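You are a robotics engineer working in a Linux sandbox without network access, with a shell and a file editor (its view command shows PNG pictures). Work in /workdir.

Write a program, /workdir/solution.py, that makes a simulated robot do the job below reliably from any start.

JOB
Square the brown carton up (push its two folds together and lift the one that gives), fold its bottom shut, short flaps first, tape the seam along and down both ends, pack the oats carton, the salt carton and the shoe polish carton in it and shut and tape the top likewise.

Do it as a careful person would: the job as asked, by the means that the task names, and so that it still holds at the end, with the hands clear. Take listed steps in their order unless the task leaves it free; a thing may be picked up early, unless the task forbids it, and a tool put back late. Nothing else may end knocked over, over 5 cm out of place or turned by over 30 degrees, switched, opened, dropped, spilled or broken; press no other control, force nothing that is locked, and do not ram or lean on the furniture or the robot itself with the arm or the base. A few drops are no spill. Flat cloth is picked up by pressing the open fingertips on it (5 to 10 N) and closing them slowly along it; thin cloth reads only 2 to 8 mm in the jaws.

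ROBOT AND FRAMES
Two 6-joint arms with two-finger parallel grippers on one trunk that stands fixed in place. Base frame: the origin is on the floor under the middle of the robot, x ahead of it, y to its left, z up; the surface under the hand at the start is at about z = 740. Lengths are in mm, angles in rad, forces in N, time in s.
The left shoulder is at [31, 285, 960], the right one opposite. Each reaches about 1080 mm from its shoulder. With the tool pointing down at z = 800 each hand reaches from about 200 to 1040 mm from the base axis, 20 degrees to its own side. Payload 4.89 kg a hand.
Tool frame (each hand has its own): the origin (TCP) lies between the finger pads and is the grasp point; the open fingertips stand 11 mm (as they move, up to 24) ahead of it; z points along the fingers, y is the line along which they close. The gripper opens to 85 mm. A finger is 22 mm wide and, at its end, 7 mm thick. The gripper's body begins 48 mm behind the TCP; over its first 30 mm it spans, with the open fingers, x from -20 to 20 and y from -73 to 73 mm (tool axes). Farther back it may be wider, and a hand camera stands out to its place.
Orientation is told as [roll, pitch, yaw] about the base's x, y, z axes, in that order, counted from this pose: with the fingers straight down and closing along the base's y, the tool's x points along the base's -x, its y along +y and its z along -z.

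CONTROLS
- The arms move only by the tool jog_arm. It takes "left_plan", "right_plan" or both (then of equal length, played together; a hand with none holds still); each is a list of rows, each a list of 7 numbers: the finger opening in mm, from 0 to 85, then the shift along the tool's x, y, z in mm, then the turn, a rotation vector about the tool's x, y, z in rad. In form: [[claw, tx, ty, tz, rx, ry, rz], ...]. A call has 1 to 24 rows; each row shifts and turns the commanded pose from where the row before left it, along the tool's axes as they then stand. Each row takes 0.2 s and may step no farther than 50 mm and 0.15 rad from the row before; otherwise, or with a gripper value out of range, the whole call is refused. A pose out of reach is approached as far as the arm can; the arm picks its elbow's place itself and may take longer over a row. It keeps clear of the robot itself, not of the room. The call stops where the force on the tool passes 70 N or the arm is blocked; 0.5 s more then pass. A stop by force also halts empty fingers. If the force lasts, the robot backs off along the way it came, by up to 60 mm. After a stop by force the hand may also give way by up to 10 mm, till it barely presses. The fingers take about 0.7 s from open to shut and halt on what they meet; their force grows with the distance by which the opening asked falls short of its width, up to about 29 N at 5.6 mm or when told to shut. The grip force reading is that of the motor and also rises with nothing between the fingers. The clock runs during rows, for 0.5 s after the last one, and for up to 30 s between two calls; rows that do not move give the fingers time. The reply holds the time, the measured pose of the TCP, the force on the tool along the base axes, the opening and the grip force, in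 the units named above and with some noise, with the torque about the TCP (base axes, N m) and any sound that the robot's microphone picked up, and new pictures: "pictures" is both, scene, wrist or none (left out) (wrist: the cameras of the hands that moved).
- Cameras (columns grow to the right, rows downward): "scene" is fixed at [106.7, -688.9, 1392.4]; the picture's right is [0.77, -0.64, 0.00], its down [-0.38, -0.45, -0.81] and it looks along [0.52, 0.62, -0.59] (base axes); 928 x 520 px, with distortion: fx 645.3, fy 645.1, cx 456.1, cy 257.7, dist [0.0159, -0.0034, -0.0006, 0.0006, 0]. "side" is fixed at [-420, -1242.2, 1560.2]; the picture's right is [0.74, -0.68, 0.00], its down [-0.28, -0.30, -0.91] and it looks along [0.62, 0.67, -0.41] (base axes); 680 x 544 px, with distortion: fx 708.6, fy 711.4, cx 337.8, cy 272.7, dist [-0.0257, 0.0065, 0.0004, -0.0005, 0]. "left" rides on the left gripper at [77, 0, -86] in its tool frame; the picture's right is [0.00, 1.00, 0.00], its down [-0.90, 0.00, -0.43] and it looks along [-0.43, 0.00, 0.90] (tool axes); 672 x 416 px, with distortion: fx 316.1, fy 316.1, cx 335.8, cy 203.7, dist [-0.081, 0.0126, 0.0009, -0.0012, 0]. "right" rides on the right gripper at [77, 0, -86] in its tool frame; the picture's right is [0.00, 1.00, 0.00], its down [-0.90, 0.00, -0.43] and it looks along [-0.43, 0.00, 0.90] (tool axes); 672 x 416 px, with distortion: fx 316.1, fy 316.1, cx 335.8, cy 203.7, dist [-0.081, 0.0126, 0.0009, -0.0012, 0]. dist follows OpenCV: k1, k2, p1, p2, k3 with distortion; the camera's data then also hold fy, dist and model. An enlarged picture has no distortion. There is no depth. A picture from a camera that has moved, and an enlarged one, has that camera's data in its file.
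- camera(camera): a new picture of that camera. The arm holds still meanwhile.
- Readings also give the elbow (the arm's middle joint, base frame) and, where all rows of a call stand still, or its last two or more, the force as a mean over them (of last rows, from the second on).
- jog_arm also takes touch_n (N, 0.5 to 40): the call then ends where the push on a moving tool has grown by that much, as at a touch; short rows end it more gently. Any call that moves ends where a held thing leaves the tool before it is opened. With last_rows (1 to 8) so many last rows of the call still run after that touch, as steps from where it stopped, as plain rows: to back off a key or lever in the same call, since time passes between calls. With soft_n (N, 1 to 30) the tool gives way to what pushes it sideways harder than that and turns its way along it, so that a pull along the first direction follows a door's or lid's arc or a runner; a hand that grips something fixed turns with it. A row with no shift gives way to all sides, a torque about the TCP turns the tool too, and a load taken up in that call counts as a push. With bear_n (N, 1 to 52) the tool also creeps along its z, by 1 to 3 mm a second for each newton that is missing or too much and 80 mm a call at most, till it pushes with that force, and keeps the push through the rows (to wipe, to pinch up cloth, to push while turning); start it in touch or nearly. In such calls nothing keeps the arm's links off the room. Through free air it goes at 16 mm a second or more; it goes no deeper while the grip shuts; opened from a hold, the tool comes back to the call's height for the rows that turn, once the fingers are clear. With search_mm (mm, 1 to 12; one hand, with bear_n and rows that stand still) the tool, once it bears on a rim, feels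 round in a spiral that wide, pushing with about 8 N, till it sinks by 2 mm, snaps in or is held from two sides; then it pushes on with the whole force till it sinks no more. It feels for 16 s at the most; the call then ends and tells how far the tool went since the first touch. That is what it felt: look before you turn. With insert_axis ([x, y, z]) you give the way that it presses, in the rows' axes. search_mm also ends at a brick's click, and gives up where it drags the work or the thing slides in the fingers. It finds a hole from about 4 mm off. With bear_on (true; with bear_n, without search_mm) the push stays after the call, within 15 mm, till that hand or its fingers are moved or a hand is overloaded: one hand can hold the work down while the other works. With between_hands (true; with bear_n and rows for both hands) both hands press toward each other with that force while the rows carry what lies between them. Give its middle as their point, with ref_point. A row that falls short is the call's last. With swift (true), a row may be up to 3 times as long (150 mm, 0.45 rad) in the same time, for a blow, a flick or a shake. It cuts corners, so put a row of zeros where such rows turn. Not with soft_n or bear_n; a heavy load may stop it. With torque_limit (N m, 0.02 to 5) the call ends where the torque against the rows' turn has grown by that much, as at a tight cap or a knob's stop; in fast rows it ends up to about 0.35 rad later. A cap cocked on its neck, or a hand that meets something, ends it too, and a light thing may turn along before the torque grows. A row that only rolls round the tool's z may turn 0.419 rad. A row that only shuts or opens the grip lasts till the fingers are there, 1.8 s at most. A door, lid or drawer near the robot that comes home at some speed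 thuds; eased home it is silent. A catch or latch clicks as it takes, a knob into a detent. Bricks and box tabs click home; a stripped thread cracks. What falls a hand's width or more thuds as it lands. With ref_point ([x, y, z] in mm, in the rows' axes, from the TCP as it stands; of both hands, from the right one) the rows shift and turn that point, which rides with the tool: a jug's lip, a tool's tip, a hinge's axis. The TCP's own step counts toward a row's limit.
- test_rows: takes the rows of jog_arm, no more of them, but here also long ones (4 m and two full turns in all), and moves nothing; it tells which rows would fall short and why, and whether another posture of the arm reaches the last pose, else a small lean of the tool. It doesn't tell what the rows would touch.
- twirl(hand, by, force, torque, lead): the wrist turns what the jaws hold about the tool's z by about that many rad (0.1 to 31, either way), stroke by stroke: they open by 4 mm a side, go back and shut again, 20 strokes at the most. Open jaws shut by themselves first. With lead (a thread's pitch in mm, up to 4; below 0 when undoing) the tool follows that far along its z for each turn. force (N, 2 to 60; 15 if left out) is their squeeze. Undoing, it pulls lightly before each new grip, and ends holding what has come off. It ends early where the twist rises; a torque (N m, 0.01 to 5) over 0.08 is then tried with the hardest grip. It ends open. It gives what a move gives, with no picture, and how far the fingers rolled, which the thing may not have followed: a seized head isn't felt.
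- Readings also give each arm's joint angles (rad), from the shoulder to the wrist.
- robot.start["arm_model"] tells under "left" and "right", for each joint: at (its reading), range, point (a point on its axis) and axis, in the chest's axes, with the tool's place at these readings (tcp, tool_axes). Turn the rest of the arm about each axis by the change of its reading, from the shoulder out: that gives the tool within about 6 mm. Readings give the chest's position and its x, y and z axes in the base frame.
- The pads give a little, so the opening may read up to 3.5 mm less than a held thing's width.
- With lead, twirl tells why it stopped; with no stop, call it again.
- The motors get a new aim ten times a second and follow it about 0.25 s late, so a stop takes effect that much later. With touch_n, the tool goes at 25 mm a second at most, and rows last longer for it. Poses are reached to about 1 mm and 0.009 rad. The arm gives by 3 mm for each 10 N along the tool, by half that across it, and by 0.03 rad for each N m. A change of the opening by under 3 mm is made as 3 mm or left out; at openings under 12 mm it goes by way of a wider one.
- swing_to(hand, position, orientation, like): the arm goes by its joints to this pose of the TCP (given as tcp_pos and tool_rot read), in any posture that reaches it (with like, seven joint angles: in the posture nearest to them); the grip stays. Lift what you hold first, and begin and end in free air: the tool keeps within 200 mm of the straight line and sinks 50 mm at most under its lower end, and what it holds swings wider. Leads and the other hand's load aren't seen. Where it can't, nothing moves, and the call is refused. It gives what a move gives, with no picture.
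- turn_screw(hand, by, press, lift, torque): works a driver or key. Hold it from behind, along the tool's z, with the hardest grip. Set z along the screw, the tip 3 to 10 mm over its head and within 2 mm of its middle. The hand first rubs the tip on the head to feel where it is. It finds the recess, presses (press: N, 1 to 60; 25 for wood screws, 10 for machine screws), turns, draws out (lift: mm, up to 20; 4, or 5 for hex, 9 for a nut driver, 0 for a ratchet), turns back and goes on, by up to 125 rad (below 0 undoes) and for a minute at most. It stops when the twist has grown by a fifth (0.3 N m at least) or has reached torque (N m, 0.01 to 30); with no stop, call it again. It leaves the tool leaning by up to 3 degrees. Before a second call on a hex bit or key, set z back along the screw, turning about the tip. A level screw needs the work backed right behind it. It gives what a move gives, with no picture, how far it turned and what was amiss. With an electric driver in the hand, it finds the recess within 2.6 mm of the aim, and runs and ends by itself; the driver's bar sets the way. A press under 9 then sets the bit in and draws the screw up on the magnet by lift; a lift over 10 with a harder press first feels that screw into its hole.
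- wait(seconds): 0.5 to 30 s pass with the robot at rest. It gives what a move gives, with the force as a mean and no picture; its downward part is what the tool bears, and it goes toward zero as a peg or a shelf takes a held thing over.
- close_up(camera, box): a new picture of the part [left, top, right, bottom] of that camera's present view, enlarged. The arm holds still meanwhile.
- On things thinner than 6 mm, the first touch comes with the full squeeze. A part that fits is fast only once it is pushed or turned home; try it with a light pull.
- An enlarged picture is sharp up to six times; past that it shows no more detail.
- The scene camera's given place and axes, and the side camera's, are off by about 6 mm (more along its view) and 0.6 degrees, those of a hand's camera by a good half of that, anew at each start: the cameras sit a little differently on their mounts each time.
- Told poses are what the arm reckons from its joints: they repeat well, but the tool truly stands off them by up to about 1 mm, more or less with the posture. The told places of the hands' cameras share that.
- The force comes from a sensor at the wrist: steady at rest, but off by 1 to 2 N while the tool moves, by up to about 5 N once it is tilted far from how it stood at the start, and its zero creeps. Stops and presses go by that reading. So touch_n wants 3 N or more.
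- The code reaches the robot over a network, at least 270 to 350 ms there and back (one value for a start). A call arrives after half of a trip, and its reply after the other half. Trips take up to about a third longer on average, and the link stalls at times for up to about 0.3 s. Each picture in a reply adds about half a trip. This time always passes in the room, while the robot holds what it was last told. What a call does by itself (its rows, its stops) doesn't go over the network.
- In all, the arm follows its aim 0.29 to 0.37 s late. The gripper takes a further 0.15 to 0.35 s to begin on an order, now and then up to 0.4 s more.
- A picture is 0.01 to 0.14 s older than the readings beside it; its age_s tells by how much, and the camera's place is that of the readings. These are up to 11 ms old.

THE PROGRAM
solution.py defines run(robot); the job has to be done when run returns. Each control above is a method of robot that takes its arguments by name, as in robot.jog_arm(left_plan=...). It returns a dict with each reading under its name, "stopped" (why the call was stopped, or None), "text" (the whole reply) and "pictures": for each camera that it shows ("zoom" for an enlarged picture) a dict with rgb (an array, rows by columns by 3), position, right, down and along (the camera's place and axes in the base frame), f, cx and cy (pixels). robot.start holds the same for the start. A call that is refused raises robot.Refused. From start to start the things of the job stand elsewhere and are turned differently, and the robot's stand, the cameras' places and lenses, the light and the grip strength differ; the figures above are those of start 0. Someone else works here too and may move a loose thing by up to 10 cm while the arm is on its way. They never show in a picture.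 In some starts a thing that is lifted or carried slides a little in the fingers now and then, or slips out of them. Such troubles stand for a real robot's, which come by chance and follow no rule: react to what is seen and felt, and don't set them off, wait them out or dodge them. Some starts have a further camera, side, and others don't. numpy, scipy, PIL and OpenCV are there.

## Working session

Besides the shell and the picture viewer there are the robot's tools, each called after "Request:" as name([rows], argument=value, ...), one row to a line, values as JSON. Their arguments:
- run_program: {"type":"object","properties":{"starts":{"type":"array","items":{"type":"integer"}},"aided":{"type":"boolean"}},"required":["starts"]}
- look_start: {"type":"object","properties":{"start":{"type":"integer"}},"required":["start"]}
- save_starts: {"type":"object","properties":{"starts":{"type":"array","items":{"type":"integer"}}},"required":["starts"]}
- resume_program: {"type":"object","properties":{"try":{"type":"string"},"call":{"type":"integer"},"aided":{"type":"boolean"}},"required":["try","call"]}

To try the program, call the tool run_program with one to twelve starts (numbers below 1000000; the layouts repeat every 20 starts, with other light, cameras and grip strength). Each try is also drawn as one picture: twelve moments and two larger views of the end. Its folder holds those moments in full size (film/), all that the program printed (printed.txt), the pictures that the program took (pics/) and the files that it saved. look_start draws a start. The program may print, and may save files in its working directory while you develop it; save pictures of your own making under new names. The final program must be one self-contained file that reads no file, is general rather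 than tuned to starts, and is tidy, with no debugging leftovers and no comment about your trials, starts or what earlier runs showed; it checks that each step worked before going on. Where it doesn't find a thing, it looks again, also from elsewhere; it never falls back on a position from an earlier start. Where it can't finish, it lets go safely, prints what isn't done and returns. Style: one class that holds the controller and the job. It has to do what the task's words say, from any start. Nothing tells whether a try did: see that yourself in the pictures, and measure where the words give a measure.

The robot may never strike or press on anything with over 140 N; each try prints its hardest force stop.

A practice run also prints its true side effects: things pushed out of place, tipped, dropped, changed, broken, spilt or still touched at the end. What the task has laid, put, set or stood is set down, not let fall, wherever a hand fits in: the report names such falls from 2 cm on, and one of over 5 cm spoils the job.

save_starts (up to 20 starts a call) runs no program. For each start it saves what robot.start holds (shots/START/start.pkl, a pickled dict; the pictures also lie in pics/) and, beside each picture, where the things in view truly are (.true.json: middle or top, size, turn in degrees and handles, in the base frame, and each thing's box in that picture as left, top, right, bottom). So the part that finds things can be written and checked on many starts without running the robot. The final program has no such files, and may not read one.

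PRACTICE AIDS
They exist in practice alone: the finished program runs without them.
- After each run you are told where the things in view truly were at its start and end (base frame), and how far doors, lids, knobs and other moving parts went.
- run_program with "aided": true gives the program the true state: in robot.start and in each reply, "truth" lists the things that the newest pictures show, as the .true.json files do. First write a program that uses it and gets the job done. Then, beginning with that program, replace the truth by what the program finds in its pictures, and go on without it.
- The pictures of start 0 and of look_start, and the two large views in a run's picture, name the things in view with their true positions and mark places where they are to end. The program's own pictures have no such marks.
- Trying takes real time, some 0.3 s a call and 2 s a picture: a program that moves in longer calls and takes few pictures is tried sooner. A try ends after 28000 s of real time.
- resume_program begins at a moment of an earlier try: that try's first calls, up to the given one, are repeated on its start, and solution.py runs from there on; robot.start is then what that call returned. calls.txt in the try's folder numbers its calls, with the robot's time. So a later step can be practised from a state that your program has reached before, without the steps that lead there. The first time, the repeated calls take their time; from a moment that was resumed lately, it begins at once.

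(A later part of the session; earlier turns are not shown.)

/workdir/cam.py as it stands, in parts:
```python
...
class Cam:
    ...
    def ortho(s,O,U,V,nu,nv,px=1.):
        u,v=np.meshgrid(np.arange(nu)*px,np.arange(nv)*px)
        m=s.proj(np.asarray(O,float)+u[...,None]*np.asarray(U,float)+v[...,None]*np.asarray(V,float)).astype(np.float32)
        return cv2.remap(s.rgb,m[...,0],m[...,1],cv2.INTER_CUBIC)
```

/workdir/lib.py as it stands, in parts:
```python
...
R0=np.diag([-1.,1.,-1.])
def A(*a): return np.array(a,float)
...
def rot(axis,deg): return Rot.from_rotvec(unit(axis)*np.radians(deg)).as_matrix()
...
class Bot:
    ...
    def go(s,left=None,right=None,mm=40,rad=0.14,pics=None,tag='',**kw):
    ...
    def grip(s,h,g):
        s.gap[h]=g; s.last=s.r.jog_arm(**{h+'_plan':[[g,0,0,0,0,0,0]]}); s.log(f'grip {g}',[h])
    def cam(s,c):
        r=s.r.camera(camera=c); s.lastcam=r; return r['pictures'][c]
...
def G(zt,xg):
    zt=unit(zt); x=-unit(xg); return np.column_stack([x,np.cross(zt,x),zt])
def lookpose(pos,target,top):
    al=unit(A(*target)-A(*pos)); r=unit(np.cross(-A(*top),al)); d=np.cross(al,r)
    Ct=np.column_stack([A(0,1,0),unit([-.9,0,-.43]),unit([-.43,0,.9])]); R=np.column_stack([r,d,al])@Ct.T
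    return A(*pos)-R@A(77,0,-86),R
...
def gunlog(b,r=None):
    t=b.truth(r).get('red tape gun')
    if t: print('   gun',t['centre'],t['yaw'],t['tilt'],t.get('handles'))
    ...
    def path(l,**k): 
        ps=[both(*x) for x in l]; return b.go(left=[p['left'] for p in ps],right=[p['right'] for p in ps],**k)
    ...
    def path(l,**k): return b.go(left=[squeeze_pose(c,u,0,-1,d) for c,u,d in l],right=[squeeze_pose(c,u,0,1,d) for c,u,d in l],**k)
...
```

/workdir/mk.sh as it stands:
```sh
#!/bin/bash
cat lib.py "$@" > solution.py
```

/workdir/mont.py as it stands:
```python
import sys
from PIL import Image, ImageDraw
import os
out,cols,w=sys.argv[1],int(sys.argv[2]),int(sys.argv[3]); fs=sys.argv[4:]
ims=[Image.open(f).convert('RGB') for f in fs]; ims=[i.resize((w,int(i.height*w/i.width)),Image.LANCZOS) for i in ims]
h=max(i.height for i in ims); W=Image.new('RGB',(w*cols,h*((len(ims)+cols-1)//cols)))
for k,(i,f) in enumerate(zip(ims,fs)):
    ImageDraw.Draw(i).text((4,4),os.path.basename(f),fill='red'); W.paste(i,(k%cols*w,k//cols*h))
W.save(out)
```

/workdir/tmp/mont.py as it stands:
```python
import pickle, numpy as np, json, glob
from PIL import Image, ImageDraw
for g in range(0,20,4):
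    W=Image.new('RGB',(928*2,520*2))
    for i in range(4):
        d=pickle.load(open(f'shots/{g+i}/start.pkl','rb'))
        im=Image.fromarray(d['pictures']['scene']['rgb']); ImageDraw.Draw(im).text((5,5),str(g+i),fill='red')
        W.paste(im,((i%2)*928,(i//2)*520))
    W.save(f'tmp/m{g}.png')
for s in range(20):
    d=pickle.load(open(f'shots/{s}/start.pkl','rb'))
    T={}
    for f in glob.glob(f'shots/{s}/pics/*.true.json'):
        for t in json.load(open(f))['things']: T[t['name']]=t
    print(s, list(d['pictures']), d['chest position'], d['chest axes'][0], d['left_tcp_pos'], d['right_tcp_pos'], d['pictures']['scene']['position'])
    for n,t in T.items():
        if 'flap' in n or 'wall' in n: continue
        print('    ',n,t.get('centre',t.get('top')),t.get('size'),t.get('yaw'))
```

Request:
resume_program(try="022_start12", call=91, aided=true)

```text
start 12: the program ran to its end; ended at 276 s after 17 calls; force stops 0; side effects: order carton back bottom is still touched; order gun is still touched; picture: runs/023_start12/film.png
truly, at the start (base frame, mm): brown carton middle [595.0, -130.0, 742.0], turned -90.0 degrees; oats carton middle [731.0, 108.0, 760.0], turned -9.0 degrees; brown carton inside top [550.0, -130.0, 828.0], turned -90.0 degrees; salt carton middle [596.0, 176.0, 758.0], turned 69.0 degrees; shoe polish carton middle [440.0, 84.0, 755.0], turned -153.0 degrees; brown carton right top flap middle [685.0, -335.0, 745.0], turned to -0.0 degrees (shut 90.0, open 0.0); brown carton back top flap middle [689.0, -300.0, 752.0], turned to 0.0 degrees (shut 90.0, open 0.0); brown carton right wall middle [595.0, -335.0, 745.0], turned to 2.0 degrees (shut 90.0, open 0.0); brown carton back wall middle [595.0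, -300.0, 752.0], turned to 178.0 degrees (shut 90.0, open 0.0); red tape gun middle [619.0, -571.0, 769.0], turned 10.0 degrees; brown carton right bottom flap middle [505.0, -335.0, 745.0], turned to -0.0 degrees (shut 90.0, open 0.0); brown carton back bottom flap middle [501.0, -300.0, 752.0], turned to 0.0 degrees (shut 90.0, open 0.0); eight tile middle [590.0, 410.0, 777.0], turned -90.0 degrees; seven tile middle [660.0, 410.0, 777.0], turned -90.0 degrees; brown carton front top flap middle [689.0, -130.0, 742.0], turned to 0.0 degrees (shut 90.0, open 0.0); three tile middle [590.0, 460.0, 777.0], turned -90.0 degrees
truly, at the end (base frame, mm): brown carton middle [517.0, -235.0, 876.0], turned -44.0 degrees; oats carton middle [731.0, 108.0, 760.0], turned -9.0 degrees; brown carton inside top [578.0, -173.0, 921.0], turned -44.0 degrees; salt carton middle [597.0, 182.0, 758.0], turned 69.0 degrees; shoe polish carton middle [440.0, 84.0, 755.0], turned -153.0 degrees; brown carton back bottom flap middle [609.0, -142.0, 927.0], turned to 90.3 degrees (shut 90.0, open 0.0); brown carton right bottom flap middle [634.0, -228.0, 923.0], turned to 90.0 degrees (shut 90.0, open 0.0); red tape gun middle [402.0, 3.0, 1018.0], turned -47.0 degrees; brown carton back wall middle [639.0, -111.0, 876.0], turned to 90.4 degrees (shut 90.0, open 0.0); brown carton right wall middle [665.0, -258.0, 876.0], turned to 89.6 degrees (shut 90.0, open 0.0); brown carton front bottom flap middle [547.0, -204.0, 927.0], turned to 90.2 degrees (shut 90.0, open 0.0); brown carton left bottom flap middle [522.0, -118.0, 923.0], turned to 90.0 degrees (shut 90.0, open 0.0); brown carton back top flap middle [639.0, -112.0, 783.0], turned to 1.0 degrees (shut 90.0, open 0.0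); brown carton right top flap middle [665.0, -258.0, 786.0], turned to -0.0 degrees (shut 90.0, open 0.0); brown carton left wall middle [491.0, -88.0, 876.0], turned to 89.6 degrees (shut 90.0, open 0.0); brown carton front top flap middle [517.0, -235.0, 783.0], turned to 0.3 degrees (shut 90.0, open 0.0)
truly, parts that move: brown carton right top flap turns from 90 (shut) to 0 (open) degrees: -0 at the start, -0 to -0 on the way, -0 at the end; brown carton back top flap turns from 90 (shut) to 0 (open) degrees: 0 at the start, 0 to 1 on the way, 1 at the end; brown carton right wall turns from 90 (shut) to 0 (open) degrees: 2 at the start, 2 to 89.6 on the way, 89.6 at the end; brown carton back wall turns from 90 (shut) to 0 (open) degrees: 178 at the start, 90.4 to 178 on the way, 90.4 at the end; brown carton right bottom flap turns from 90 (shut) to 0 (open) degrees: -0 at the start, -0 to 90 on the way, 90 at the end; brown carton back bottom flap turns from 90 (shut) to 0 (open) degrees: 0 at the start, 0 to 90.3 on the way, 90.3 at the end; brown carton front top flap turns from 90 (shut) to 0 (open) degrees: 0 at the start, 0 to 0.4 on the way, 0.3 at the end; brown carton left bottom flap turns from 90 (shut) to 0 (open) degrees: 90 at the start, 90 to 90 on the way, 90 at the end
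tilt 50 roller u -136.2 v 0.6 z -56.2 F u -1.2 v -0.2 z -1.1 gap 22.0  []
tilt 42 roller u -135.8 v 0.3 z -55.7 F u -1.8 v -0.0 z -0.9 gap 22.0  []
tilt 35 roller u -138.0 v 1.4 z -55.7 F u -5.2 v -0.4 z 1.0 gap 22.0  []
tilt 28 roller u -140.9 v 2.7 z -53.0 F u -12.4 v 0.4 z 10.0 gap 22.4  []
off roller u -149.7 v -0.6 z -55.7 F u -0.3 v 0.6 z -0.4 gap 22.4  []
off roller u -164.5 v -0.2 z -55.5 F u 0.7 v -0.3 z -0.3 gap 22.4  []
off roller u -189.4 v -0.9 z -56.7 F u -0.0 v 0.4 z -1.0 gap 22.4  []
off roller u -204.3 v -0.6 z -56.6 F u -0.1 v -0.1 z -0.4 gap 22.4  []
off roller u -213.8 v 0.1 z -56.5 F u -0.1 v -0.1 z 0.4 gap 22.4  []
off roller u -224.2 v -0.7 z -56.5 F u -0.3 v 0.6 z -0.5 gap 22.4  []
```

```bash
cd /workdir; python3 mont.py tmp/m.png 4 400 $(ls runs/023_start12/pics/*.png | tail -7)
```

```text
(no output)
```

View /workdir/tmp/m.png

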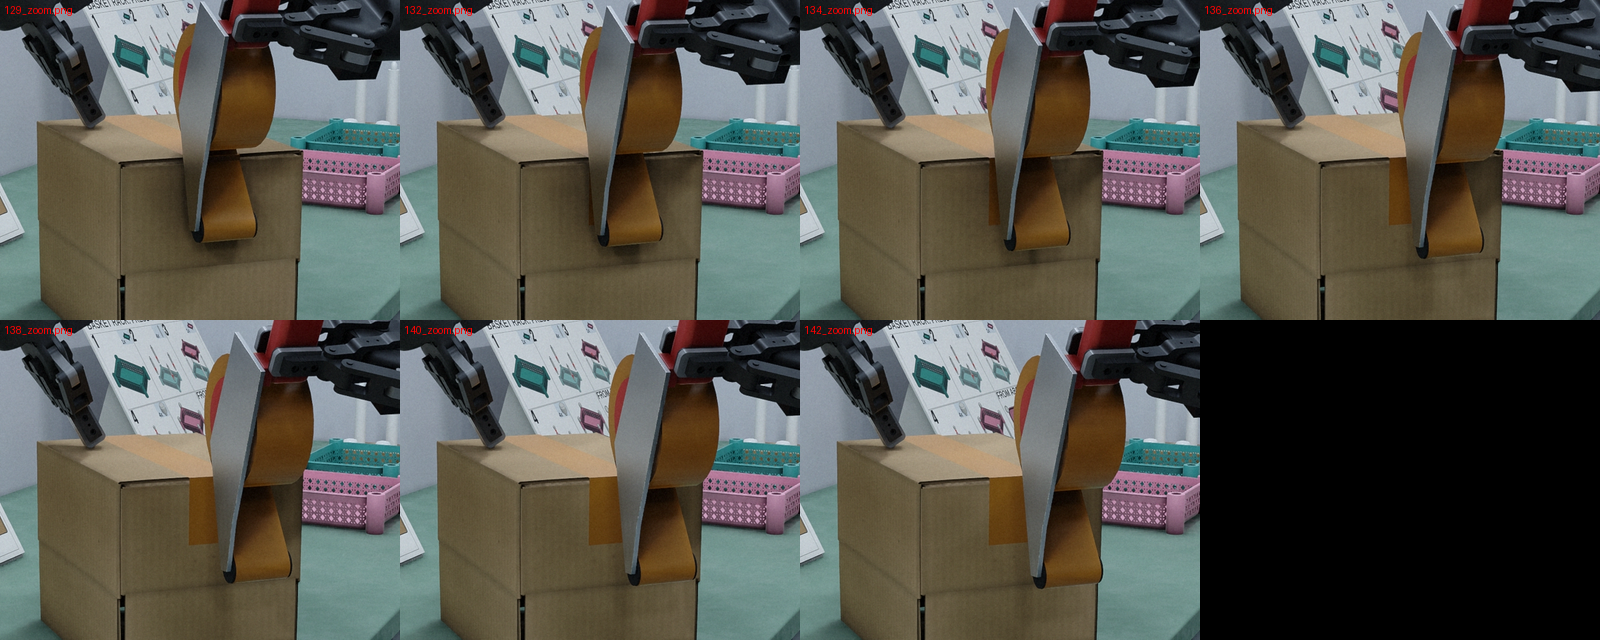

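```bash
cd /workdir
ls shots/0 shots/0/pics; cat > tmp/lay.py <<'E'
import json,glob,numpy as np,pickle
def truth(s):
    T={}
    for f in glob.glob(f'/workdir/shots/{s}/pics/*.true.json'):
        d=json.load(open(f)); d=d['things'] if isinstance(d,dict) else d
        for x in d: T[x['name']]=x
    return T
if __name__=='__main__':
  for s in range(20):
    T=truth(s); f=lambda n:('%4d,%4d,%4d'%(T[n]['centre'][0],T[n]['centre'][1],T[n]['yaw']) if n in T else '      -       ')
    st=pickle.load(open(f'/workdir/shots/{s}/start.pkl','rb'))
    print('%2d'%s,'C',f('brown carton'),'leaf',f('leaflet'),'gun',f('red tape gun'),'o',f('oats carton'),'s',f('salt carton'),'p',f('shoe polish carton'),'ch',np.round(st['chest position']).astype(int),'side' in st['pictures'])
  print(truth(0)['leaflet']); print(truth(0)['oats carton']); print(sorted(set(n for s in range(20) for n in truth(s))))
E
python3 tmp/lay.py
```

```text
shots/0:
pics
start.pkl

shots/0/pics:
000_left.json
000_left.png
000_left.true.json
000_right.json
000_right.png
000_right.true.json
000_scene.json
000_scene.png
000_scene.true.json
000_side.json
000_side.png
000_side.true.json
 0 C  553,-139, -83 leaf  835,-231, -89 gun       -        o  715,  93, 119 s  513, 136,-109 p  421,  36, -93 ch [  0   0 960] True
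 1 C  650,-183, -81 leaf       -        gun  772,-584,  22 o  666,  -9, 177 s  691, 111,  -3 p  841, -98,-175 ch [  0   0 960] True
 2 C  611, -37,-103 leaf       -        gun  642,-481,  -4 o  796, 183,-124 s  617, 203,  56 p  464, 182,-113 ch [  0   0 960] True
 3 C  529,-165, -58 leaf       -        gun  668,-507,   1 o  839,  87, 120 s  660, 174, 149 p  675,  75,-161 ch [  0   0 960] True
 4 C  695,-115, -92 leaf       -        gun       -        o  840, 231, -16 s  799, 119, -76 p  538,  75,   5 ch [  0   0 960] True
 5 C  700,-102,-108 leaf       -        gun       -        o  782, 127, 150 s  642, 153,  13 p  513, 136, 162 ch [  0   0 960] True
 6 C  645,-230, -90 leaf       -        gun       -        o  727,  35, -97 s  844,  33,  64 p  638,  44, 102 ch [  0   0 960] True
 7 C  645, -80, -90 leaf       -        gun       -        o  693, 189,-106 s  531, 269, -70 p  530, 133,  98 ch [  0   0 960] True
 8 C  578,-122,-102 leaf       -        gun       -        o  595, 112, 172 s  618, 214,-138 p  472, 100, -74 ch [  0   0 960] True
 9 C  587, -87, -88 leaf       -        gun       -        o  748, 194, 175 s  589, 142, -57 p  475, 185, 145 ch [  0   0 960] True
10 C  486,-155, -87 leaf       -        gun  624,-565,  29 o  675, 183,  -1 s  546,  59, -14 p  420, 172, -84 ch [  0   0 960] True
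11 C  651,   4, -99 leaf       -        gun       -        o  809, 238, -31 s  456, 143, 148 p  577, 305,-152 ch [  0   0 960] True
12 C  595,-130, -90 leaf       -        gun  619,-571,  10 o  731, 108,  -9 s  596, 176,  69 p  440,  84,-153 ch [  0   0 960] True
13 C  696,-116,-101 leaf       -        gun       -        o  725,  64, 171 s  657, 202,  77 p  877, 122,-116 ch [  0   0 960] True
14 C  695,-230, -90 leaf       -        gun       -        o  876,  49, 110 s  696, -22,-160 p  571, 102, 140 ch [  0   0 960] True
15 C  720,-241,-102 leaf       -        gun       -        o  786,  69,  71 s  654,  87, -80 p  624, -34, 119 ch [  0   0 960] True
16 C  595, -80, -90 leaf       -        gun       -        o  726, 234,  36 s  579, 126, 102 p  460, 166,  34 ch [  0   0 960] True
17 C  595,-130, -90 leaf       -        gun  619,-571,  10 o  748, 124, 119 s  582,  66, -98 p  565, 206, -81 ch [  0   0 960] True
18 C  788, -34, -95 leaf       -        gun  745,-438,  30 o  750, 269, 102 s  613, 149, -12 p  630, 292, 167 ch [  0   0 960] True
19 C  492,-179, -71 leaf  889,-267, -98 gun       -        o  741,  93,-122 s  520,  45, -39 p  452, 145, -16 ch [  0   0 960] True
{'name': 'leaflet', 'centre': [835.0, -231.0, 873.0], 'size': [420.0, 193.0, 265.0], 'yaw': -89.0, 'tilt': 0, 'foot_top_z': [740.0, 1005.0], 'box': [-20, 247, 233, 434]}
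{'name': 'oats carton', 'centre': [715.0, 93.0, 760.0], 'size': [130.0, 55.0, 40.0], 'yaw': 119.0, 'tilt': 0, 'foot_top_z': [740.0, 780.0], 'box': [229, 208, 323, 283]}
['brown carton', 'brown carton back bottom flap', 'brown carton back top flap', 'brown carton back wall', 'brown carton front bottom flap', 'brown carton front top flap', 'brown carton inside', 'brown carton left bottom flap', 'brown carton left top flap', 'brown carton left wall', 'brown carton right bottom flap', 'brown carton right top flap', 'brown carton right wall', 'eight tile', 'five tile', 'leaflet', 'oats carton', 'red tape gun', 'salt carton', 'seven tile', 'shoe polish carton', 'six tile', 'three tile', 'zero tile']
```

```bash
cd /workdir; cat > tmp/o.py <<'E'
import sys; sys.path.insert(0,'/workdir'); sys.path.insert(0,'/workdir/tmp')
from cam import *; from lay import truth
ims=[]
for s in range(20):
    acc=None
    for n in('side','scene'):
        c=Cam(f'/workdir/shots/{s}/pics/000_{n}.png'); o=c.ortho([1250,500,740],[0,-1,0],[-1,0,0],400,290,3.5)
        acc=o if acc is None else acc
        if n==sys.argv[1]: acc=o
    o=acc.copy()
    for x in range(300,1250,100): cv2.line(o,(0,int((1250-x)/3.5)),(8,int((1250-x)/3.5)),(255,0,0)); cv2.putText(o,str(x),(9,int((1250-x)/3.5)+3),0,.3,(255,0,0))
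    for y in range(-800,500,200): cv2.line(o,(int((500-y)/3.5),280),(int((500-y)/3.5),290),(255,0,0)); cv2.putText(o,str(y),(int((500-y)/3.5)-10,278),0,.3,(255,0,0))
    cv2.putText(o,str(s),(360,20),0,.7,(255,255,0),2); ims.append(o)
Image.fromarray(np.vstack([np.hstack(ims[i:i+5]) for i in range(0,20,5)])).save('/workdir/tmp/m.png')
E
python3 tmp/o.py side
```

```text
(no output)
```

View /workdir/tmp/m.png

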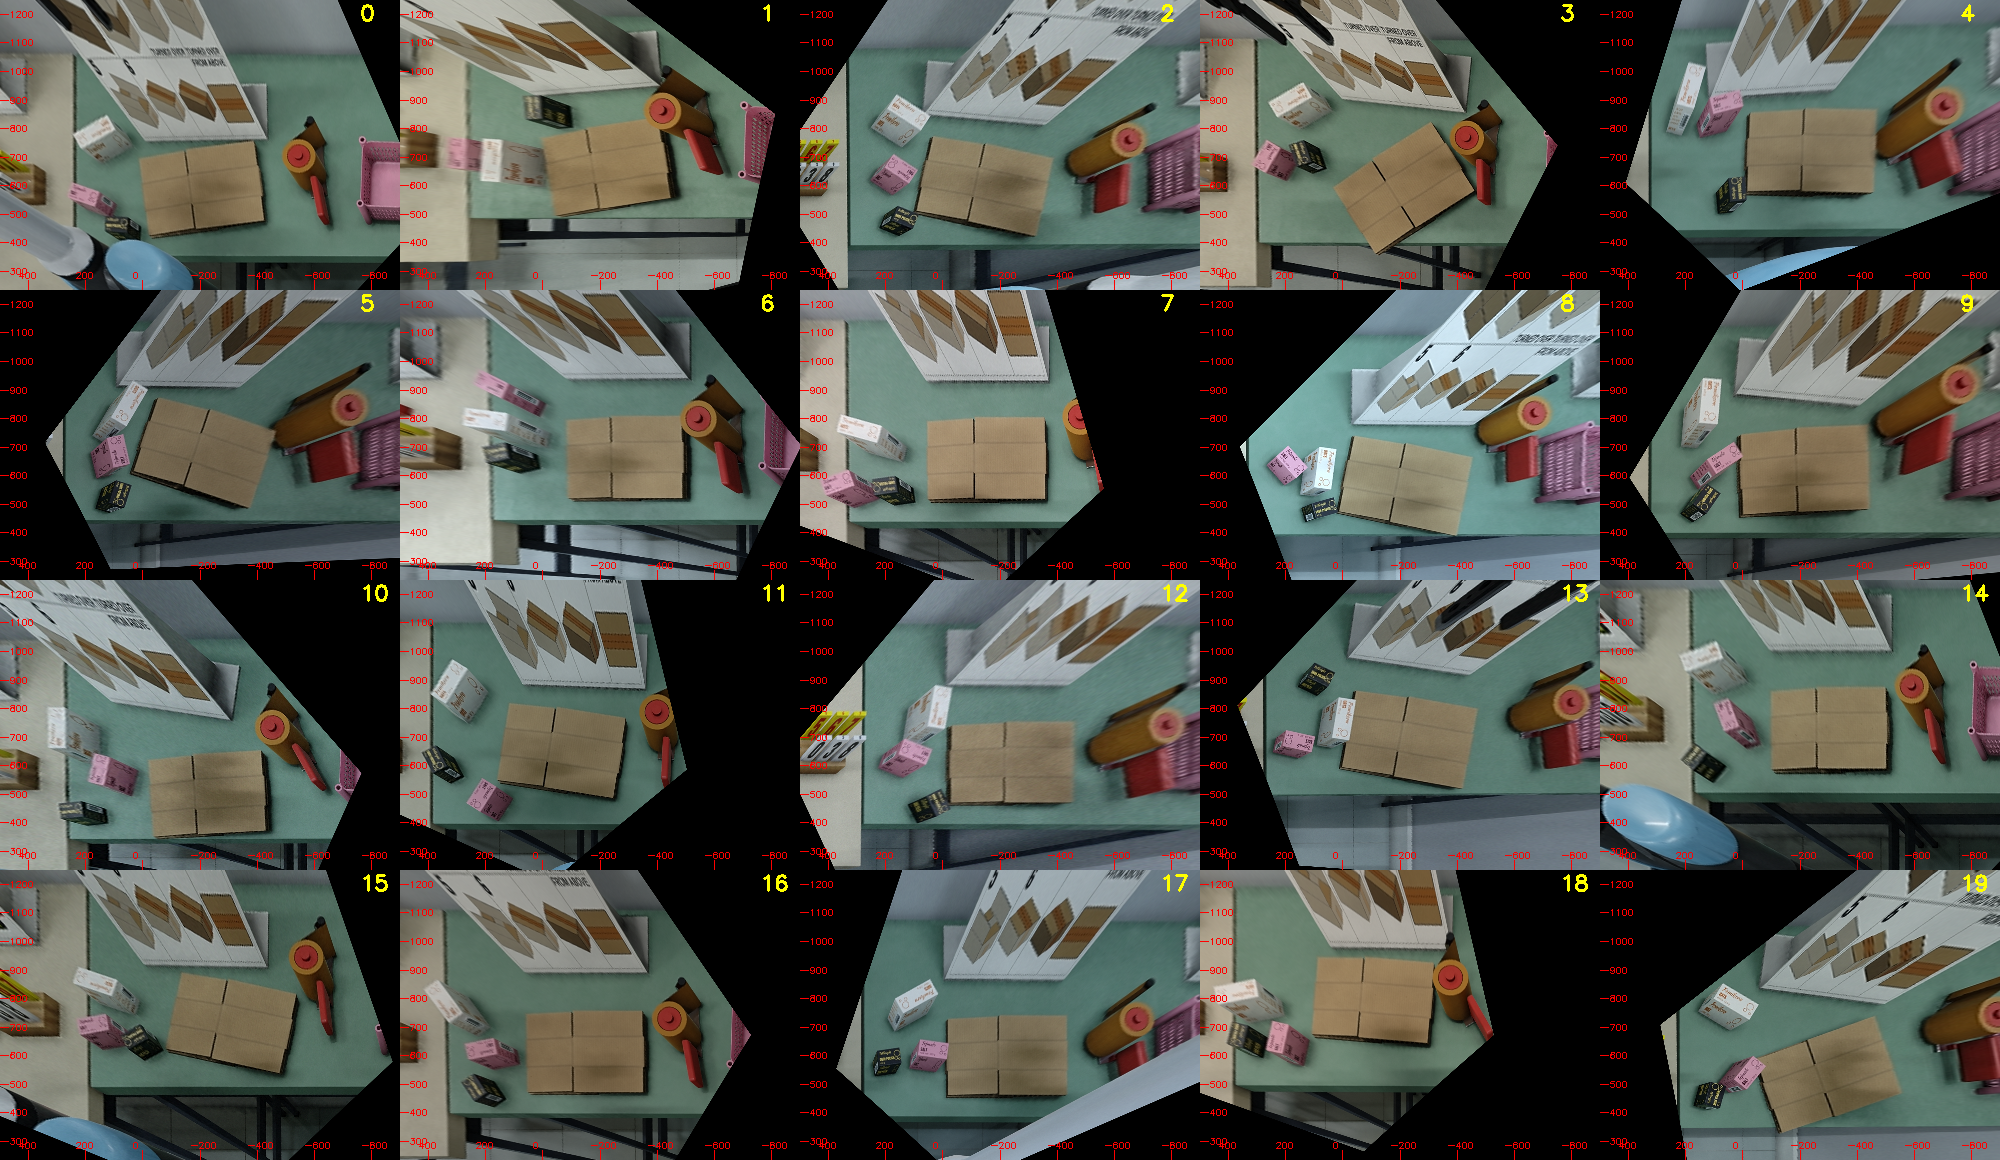

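```bash
cd /workdir
python3 -c "
import sys; sys.path.insert(0,'tmp')
from lay import truth
print(truth(12)['red tape gun'])"
cat > e6.py <<'E'
def run(robot):
    b=Bot(robot); o=A(619,-571,0)-rot(Z,10)@A(93,17,0); xg=rot(Z,10)@X; yg=np.cross(Z,xg)
    for lean in(45,):
        R=rot(yg,-lean)@G(-Z,-xg); P=A(o[0],o[1],772)+38*xg; print(R[:,2]*100,R[:,0]*100)
        b.go(left=([450,330,1100],R0),right=[([550,-500,1050],rot(Z,90)@R0,45),([550,-550,1000],G(-Z,-xg)),(P+150*Z,R)],tag='above'); print(np.degrees(b.last['right_joint angles'])); b.cam('right')
        b.go(right=(P+30*Z,R)); b.go(right=(P,R),mm=4,touch_n=5,tag='down'); b.cam('right'); b.grip('right',0); r=b.r.camera(camera='scene'); gunlog(b,r)
        b.go(right=(P+100*Z,R),mm=8,tag='lift'); r=b.r.camera(camera='scene'); gunlog(b,r); b.cam('right'); print(b.last['right_ft_torque'])
        b.last=robot.wait(seconds=5); r=b.r.camera(camera='scene'); gunlog(b,r)
        t=P+120*Z+30*xg; b.go(left=lookpose(t+330*yg+120*Z,t,-Z),tag='look'); b.cam('left'); robot.close_up(camera='left',box=[190,60,480,300])
E
./mk.sh e6.py
```

```text
{'name': 'red tape gun', 'centre': [619.0, -571.0, 769.0], 'size': [307.0, 125.0, 58.0], 'yaw': 10.0, 'tilt': 0, 'foot_top_z': [740.0, 798.0], 'handles': [[530.0, -604.0, 769.0]]}
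```

Request:
run_program(starts=[12], aided=true)

```text
start 12: the program ran to its end; ended at 32 s after 16 calls; force stops 0; side effects: none; picture: runs/024_start12/film.png
truly, at the start (base frame, mm): brown carton middle [595.0, -130.0, 742.0], turned -90.0 degrees; oats carton middle [731.0, 108.0, 760.0], turned -9.0 degrees; brown carton inside top [550.0, -130.0, 828.0], turned -90.0 degrees; salt carton middle [596.0, 176.0, 758.0], turned 69.0 degrees; shoe polish carton middle [440.0, 84.0, 755.0], turned -153.0 degrees; brown carton right top flap middle [685.0, -335.0, 745.0], turned to -0.0 degrees (shut 90.0, open 0.0); brown carton back top flap middle [689.0, -300.0, 752.0], turned to 0.0 degrees (shut 90.0, open 0.0); brown carton right wall middle [595.0, -335.0, 745.0], turned to 2.0 degrees (shut 90.0, open 0.0); brown carton back wall middle [595.0, -300.0, 752.0], turned to 178.0 degrees (shut 90.0, open 0.0); red tape gun middle [619.0, -571.0, 769.0], turned 10.0 degrees; brown carton right bottom flap middle [505.0, -335.0, 745.0], turned to -0.0 degrees (shut 90.0, open 0.0); brown carton back bottom flap middle [501.0, -300.0, 752.0], turned to 0.0 degrees (shut 90.0, open 0.0); eight tile middle [590.0, 410.0, 777.0], turned -90.0 degrees; seven tile middle [660.0, 410.0, 777.0], turned -90.0 degrees; brown carton front top flap middle [689.0, -130.0, 742.0], turned to 0.0 degrees (shut 90.0, open 0.0); three tile middle [590.0, 460.0, 777.0], turned -90.0 degrees
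truly, at the end (base frame, mm): brown carton middle [595.0, -130.0, 742.0], turned -90.0 degrees; oats carton middle [731.0, 108.0, 760.0], turned -9.0 degrees; brown carton inside top [550.0, -130.0, 828.0], turned -90.0 degrees; salt carton middle [596.0, 176.0, 758.0], turned 69.0 degrees; shoe polish carton middle [440.0, 84.0, 755.0], turned -153.0 degrees; red tape gun middle [619.0, -571.0, 769.0], turned 10.0 degrees; brown carton right wall middle [595.0, -335.0, 745.0], turned to 2.0 degrees (shut 90.0, open 0.0); brown carton back wall middle [595.0, -300.0, 752.0], turned to 178.0 degrees (shut 90.0, open 0.0); brown carton right bottom flap middle [505.0, -335.0, 745.0], turned to -0.0 degrees (shut 90.0, open 0.0); brown carton back bottom flap middle [501.0, -300.0, 752.0], turned to 0.0 degrees (shut 90.0, open 0.0); brown carton right top flap middle [685.0, -335.0, 745.0], turned to -0.0 degrees (shut 90.0, open 0.0); brown carton back top flap middle [689.0, -300.0, 752.0], turned to 0.0 degrees (shut 90.0, open 0.0); brown carton front bottom flap middle [501.0, -130.0, 742.0], turned to 0.0 degrees (shut 90.0, open 0.0); brown carton left wall middle [595.0, -95.0, 749.0], turned to 2.0 degrees (shut 90.0, open 0.0); brown carton front top flap middle [689.0, -130.0, 742.0], turned to 0.0 degrees (shut 90.0, open 0.0); brown carton left bottom flap middle [505.0, -95.0, 749.0], turned to 0.0 degrees (shut 90.0, open 0.0)
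truly, parts that move: brown carton right top flap turns from 90 (shut) to 0 (open) degrees: -0 at the start, -0 to -0 on the way, -0 at the end; brown carton back top flap turns from 90 (shut) to 0 (open) degrees: 0 at the start, 0 to 0 on the way, 0 at the end; brown carton right wall turns from 90 (shut) to 0 (open) degrees: 2 at the start, 2 to 2 on the way, 2 at the end; brown carton back wall turns from 90 (shut) to 0 (open) degrees: 178 at the start, 178 to 178 on the way, 178 at the end; brown carton right bottom flap turns from 90 (shut) to 0 (open) degrees: -0 at the start, -0 to -0 on the way, -0 at the end; brown carton back bottom flap turns from 90 (shut) to 0 (open) degrees: 0 at the start, 0 to 0 on the way, 0 at the end; brown carton front top flap turns from 90 (shut) to 0 (open) degrees: 0 at the start, 0 to 0 on the way, 0 at the end; brown carton front bottom flap turns from 90 (shut) to 0 (open) degrees: 0 at the start, 0 to 0 on the way, 0 at the end
[ 69.6  12.3 -70.7] [69.6 12.3 70.7]
[6.1] above | l [ 449.5  329.7 1100.5] err [-0.5 -0.3  0.5] 0.0d F [0.3 0.1 0.4] gap 85.0 | r [ 550.6 -528.  1021.1] err [-17.2  69.3  99.1] 61.3d F [0.2 0.2 0.5] gap 45.1
[ -27.8    1.6    0.   106.5  108.    90.2 -175.2]
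[8.2]  | r [ 478.7 -482.6  936.1] err [-89.1 114.7 134.1] 61.2d F [0.2 0.  0.1] gap 45.1
[10.8] down | r [ 460.4 -470.8  913.6] err [-107.4  126.5  141.6] 61.3d F [ 0.3 -0.5  0.3] gap 45.1
[13.3] grip 0 | r [ 460.5 -470.8  913.7] err [-107.3  126.5  141.7] 61.3d F [ 0.2 -0.7  0. ] gap 0.0
   gun [619.0, -571.0, 769.0] 10.0 0 [[530.0, -604.0, 769.0]]
[17.4] lift | r [ 520.1 -508.   984.2] err [-47.7  89.3 112.2] 61.3d F [-0.2  0.4 -0.6] gap 0.0
   gun [619.0, -571.0, 769.0] 10.0 0 [[530.0, -604.0, 769.0]]
[-0.06, -0.01, -0.02]
   gun [619.0, -571.0, 769.0] 10.0 0 [[530.0, -604.0, 769.0]]
[30.5] look | l [ 560.3 -379.8 1005.2] err [0.3 0.7 0.6] 0.3d F [ 0.6 -1.2 -1.1] gap 85.0
```

```bash
cd /workdir; python3 mont.py tmp/m.png 3 600 $(ls runs/024_start12/pics/*.png | tail -8)
```

```text
(no output)
```

View /workdir/tmp/m.png

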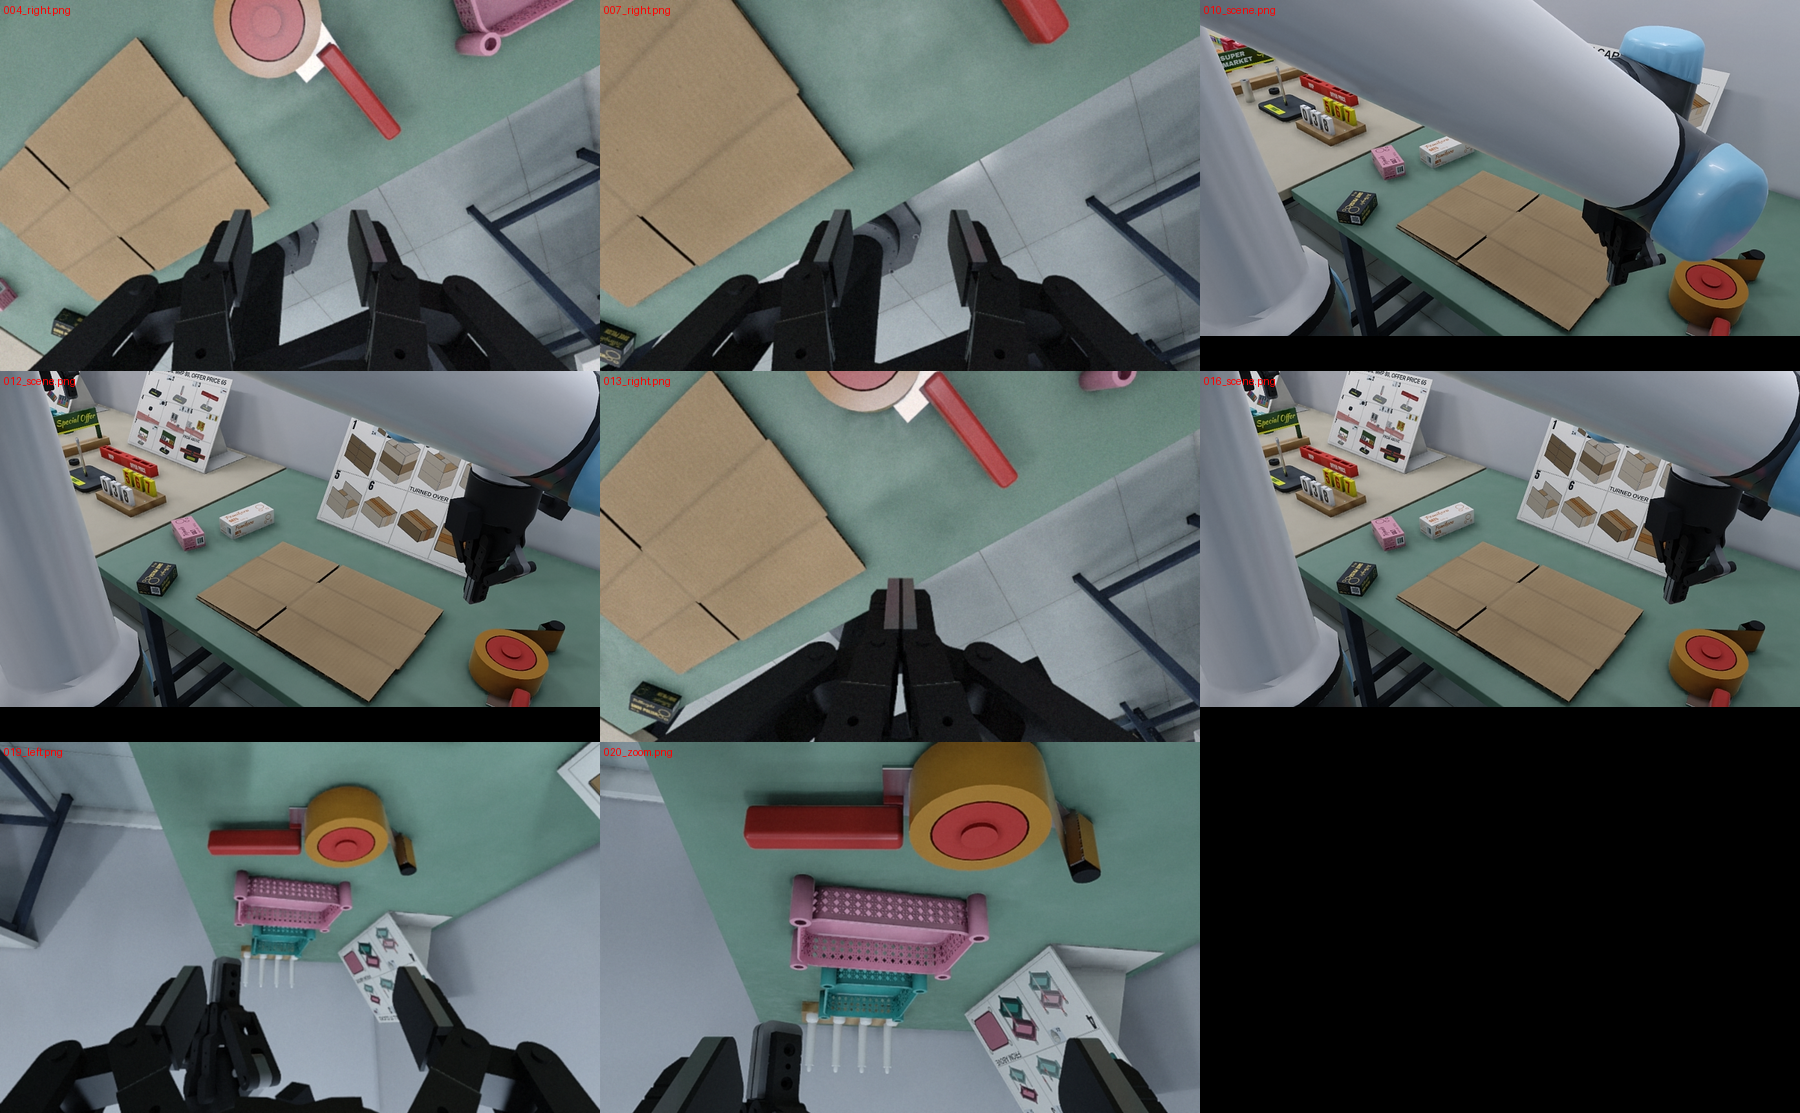

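```bash
cd /workdir
sed -i 's/rot(Z,90)@R0,45/rot(Z,-90)@R0,45/' e6.py; ./mk.sh e6.py
```

```text
(no output)
```

Request:
run_program(starts=[12], aided=true)

```text
start 12: the program ran to its end; ended at 32 s after 16 calls; force stops 0; side effects: order gun is still touched; picture: runs/025_start12/film.png
truly, at the start (base frame, mm): brown carton middle [595.0, -130.0, 742.0], turned -90.0 degrees; oats carton middle [731.0, 108.0, 760.0], turned -9.0 degrees; brown carton inside top [550.0, -130.0, 828.0], turned -90.0 degrees; salt carton middle [596.0, 176.0, 758.0], turned 69.0 degrees; shoe polish carton middle [440.0, 84.0, 755.0], turned -153.0 degrees; brown carton right top flap middle [685.0, -335.0, 745.0], turned to -0.0 degrees (shut 90.0, open 0.0); brown carton back top flap middle [689.0, -300.0, 752.0], turned to 0.0 degrees (shut 90.0, open 0.0); brown carton right wall middle [595.0, -335.0, 745.0], turned to 2.0 degrees (shut 90.0, open 0.0); brown carton back wall middle [595.0, -300.0, 752.0], turned to 178.0 degrees (shut 90.0, open 0.0); red tape gun middle [619.0, -571.0, 769.0], turned 10.0 degrees; brown carton right bottom flap middle [505.0, -335.0, 745.0], turned to -0.0 degrees (shut 90.0, open 0.0); brown carton back bottom flap middle [501.0, -300.0, 752.0], turned to 0.0 degrees (shut 90.0, open 0.0); eight tile middle [590.0, 410.0, 777.0], turned -90.0 degrees; seven tile middle [660.0, 410.0, 777.0], turned -90.0 degrees; brown carton front top flap middle [689.0, -130.0, 742.0], turned to 0.0 degrees (shut 90.0, open 0.0); three tile middle [590.0, 460.0, 777.0], turned -90.0 degrees
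truly, at the end (base frame, mm): brown carton middle [595.0, -130.0, 742.0], turned -90.0 degrees; oats carton middle [731.0, 108.0, 760.0], turned -9.0 degrees; brown carton inside top [550.0, -130.0, 828.0], turned -90.0 degrees; salt carton middle [596.0, 176.0, 758.0], turned 69.0 degrees; shoe polish carton middle [440.0, 84.0, 755.0], turned -153.0 degrees; red tape gun middle [619.0, -572.0, 868.0], turned 10.0 degrees; top basket middle [615.0, -820.0, 767.0], turned -2.0 degrees; brown carton right wall middle [595.0, -335.0, 745.0], turned to 2.0 degrees (shut 90.0, open 0.0); brown carton back wall middle [595.0, -300.0, 752.0], turned to 178.0 degrees (shut 90.0, open 0.0); brown carton right bottom flap middle [505.0, -335.0, 745.0], turned to -0.0 degrees (shut 90.0, open 0.0); brown carton back bottom flap middle [501.0, -300.0, 752.0], turned to 0.0 degrees (shut 90.0, open 0.0); brown carton right top flap middle [685.0, -335.0, 745.0], turned to -0.0 degrees (shut 90.0, open 0.0); brown carton back top flap middle [689.0, -300.0, 752.0], turned to 0.0 degrees (shut 90.0, open 0.0); brown carton front bottom flap middle [501.0, -130.0, 742.0], turned to 0.0 degrees (shut 90.0, open 0.0); brown carton left wall middle [595.0, -95.0, 749.0], turned to 2.0 degrees (shut 90.0, open 0.0); brown carton front top flap middle [689.0, -130.0, 742.0], turned to 0.0 degrees (shut 90.0, open 0.0)
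truly, parts that move: brown carton right top flap turns from 90 (shut) to 0 (open) degrees: -0 at the start, -0 to -0 on the way, -0 at the end; brown carton back top flap turns from 90 (shut) to 0 (open) degrees: 0 at the start, 0 to 0 on the way, 0 at the end; brown carton right wall turns from 90 (shut) to 0 (open) degrees: 2 at the start, 2 to 2 on the way, 2 at the end; brown carton back wall turns from 90 (shut) to 0 (open) degrees: 178 at the start, 178 to 178 on the way, 178 at the end; brown carton right bottom flap turns from 90 (shut) to 0 (open) degrees: -0 at the start, -0 to -0 on the way, -0 at the end; brown carton back bottom flap turns from 90 (shut) to 0 (open) degrees: 0 at the start, 0 to 0 on the way, 0 at the end; brown carton front top flap turns from 90 (shut) to 0 (open) degrees: 0 at the start, 0 to 0 on the way, 0 at the end; brown carton front bottom flap turns from 90 (shut) to 0 (open) degrees: 0 at the start, 0 to 0 on the way, 0 at the end
[ 69.6  12.3 -70.7] [69.6 12.3 70.7]
[7.5] above | l [ 449.8  329.6 1100.1] err [-0.2 -0.4  0.1] 0.1d F [0.4 0.1 0.4] gap 85.0 | r [ 568.1 -597.5  921.5] err [ 0.3 -0.2 -0.5] 0.3d F [ 1.7  0.5 -1.9] gap 45.1
[-50.9   9.6   0.  137.4 172.8  52.1 128.2]
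[9.7]  | r [ 567.7 -597.1  801.1] err [-0.1  0.2 -0.9] 0.2d F [ 1.8 -0.3 -1.6] gap 45.1
[12.3] down | r [ 568.1 -597.3  770.7] err [ 0.3 -0.  -1.3] 0.2d F [ 1.5  0.  -1.9] gap 45.1
[14.6] grip 0 | r [ 568.  -597.4  770.8] err [ 0.2 -0.1 -1.2] 0.2d F [ 1.  -0.9  1. ] gap 22.0
   gun [619.0, -571.0, 769.0] 10.0 0 [[530.0, -604.0, 769.0]]
[18.7] lift | r [ 567.7 -598.1  869.5] err [-0.1 -0.8 -2.5] 0.2d F [ 1.3  1.  -6.8] gap 22.0
   gun [619.0, -572.0, 868.0] 10.0 0 [[530.0, -605.0, 868.0]]
[-0.18, 0.14, -0.1]
   gun [619.0, -572.0, 868.0] 10.0 0 [[530.0, -605.0, 868.0]]
[30.9] look | l [ 559.2 -380.7 1004.8] err [-0.8 -0.2  0.2] 0.3d F [ 0.5 -1.5 -0.4] gap 85.0
```

```bash
cd /workdir; python3 mont.py tmp/m.png 3 600 $(ls runs/025_start12/pics/*.png | tail -8)
```

```text
(no output)
```

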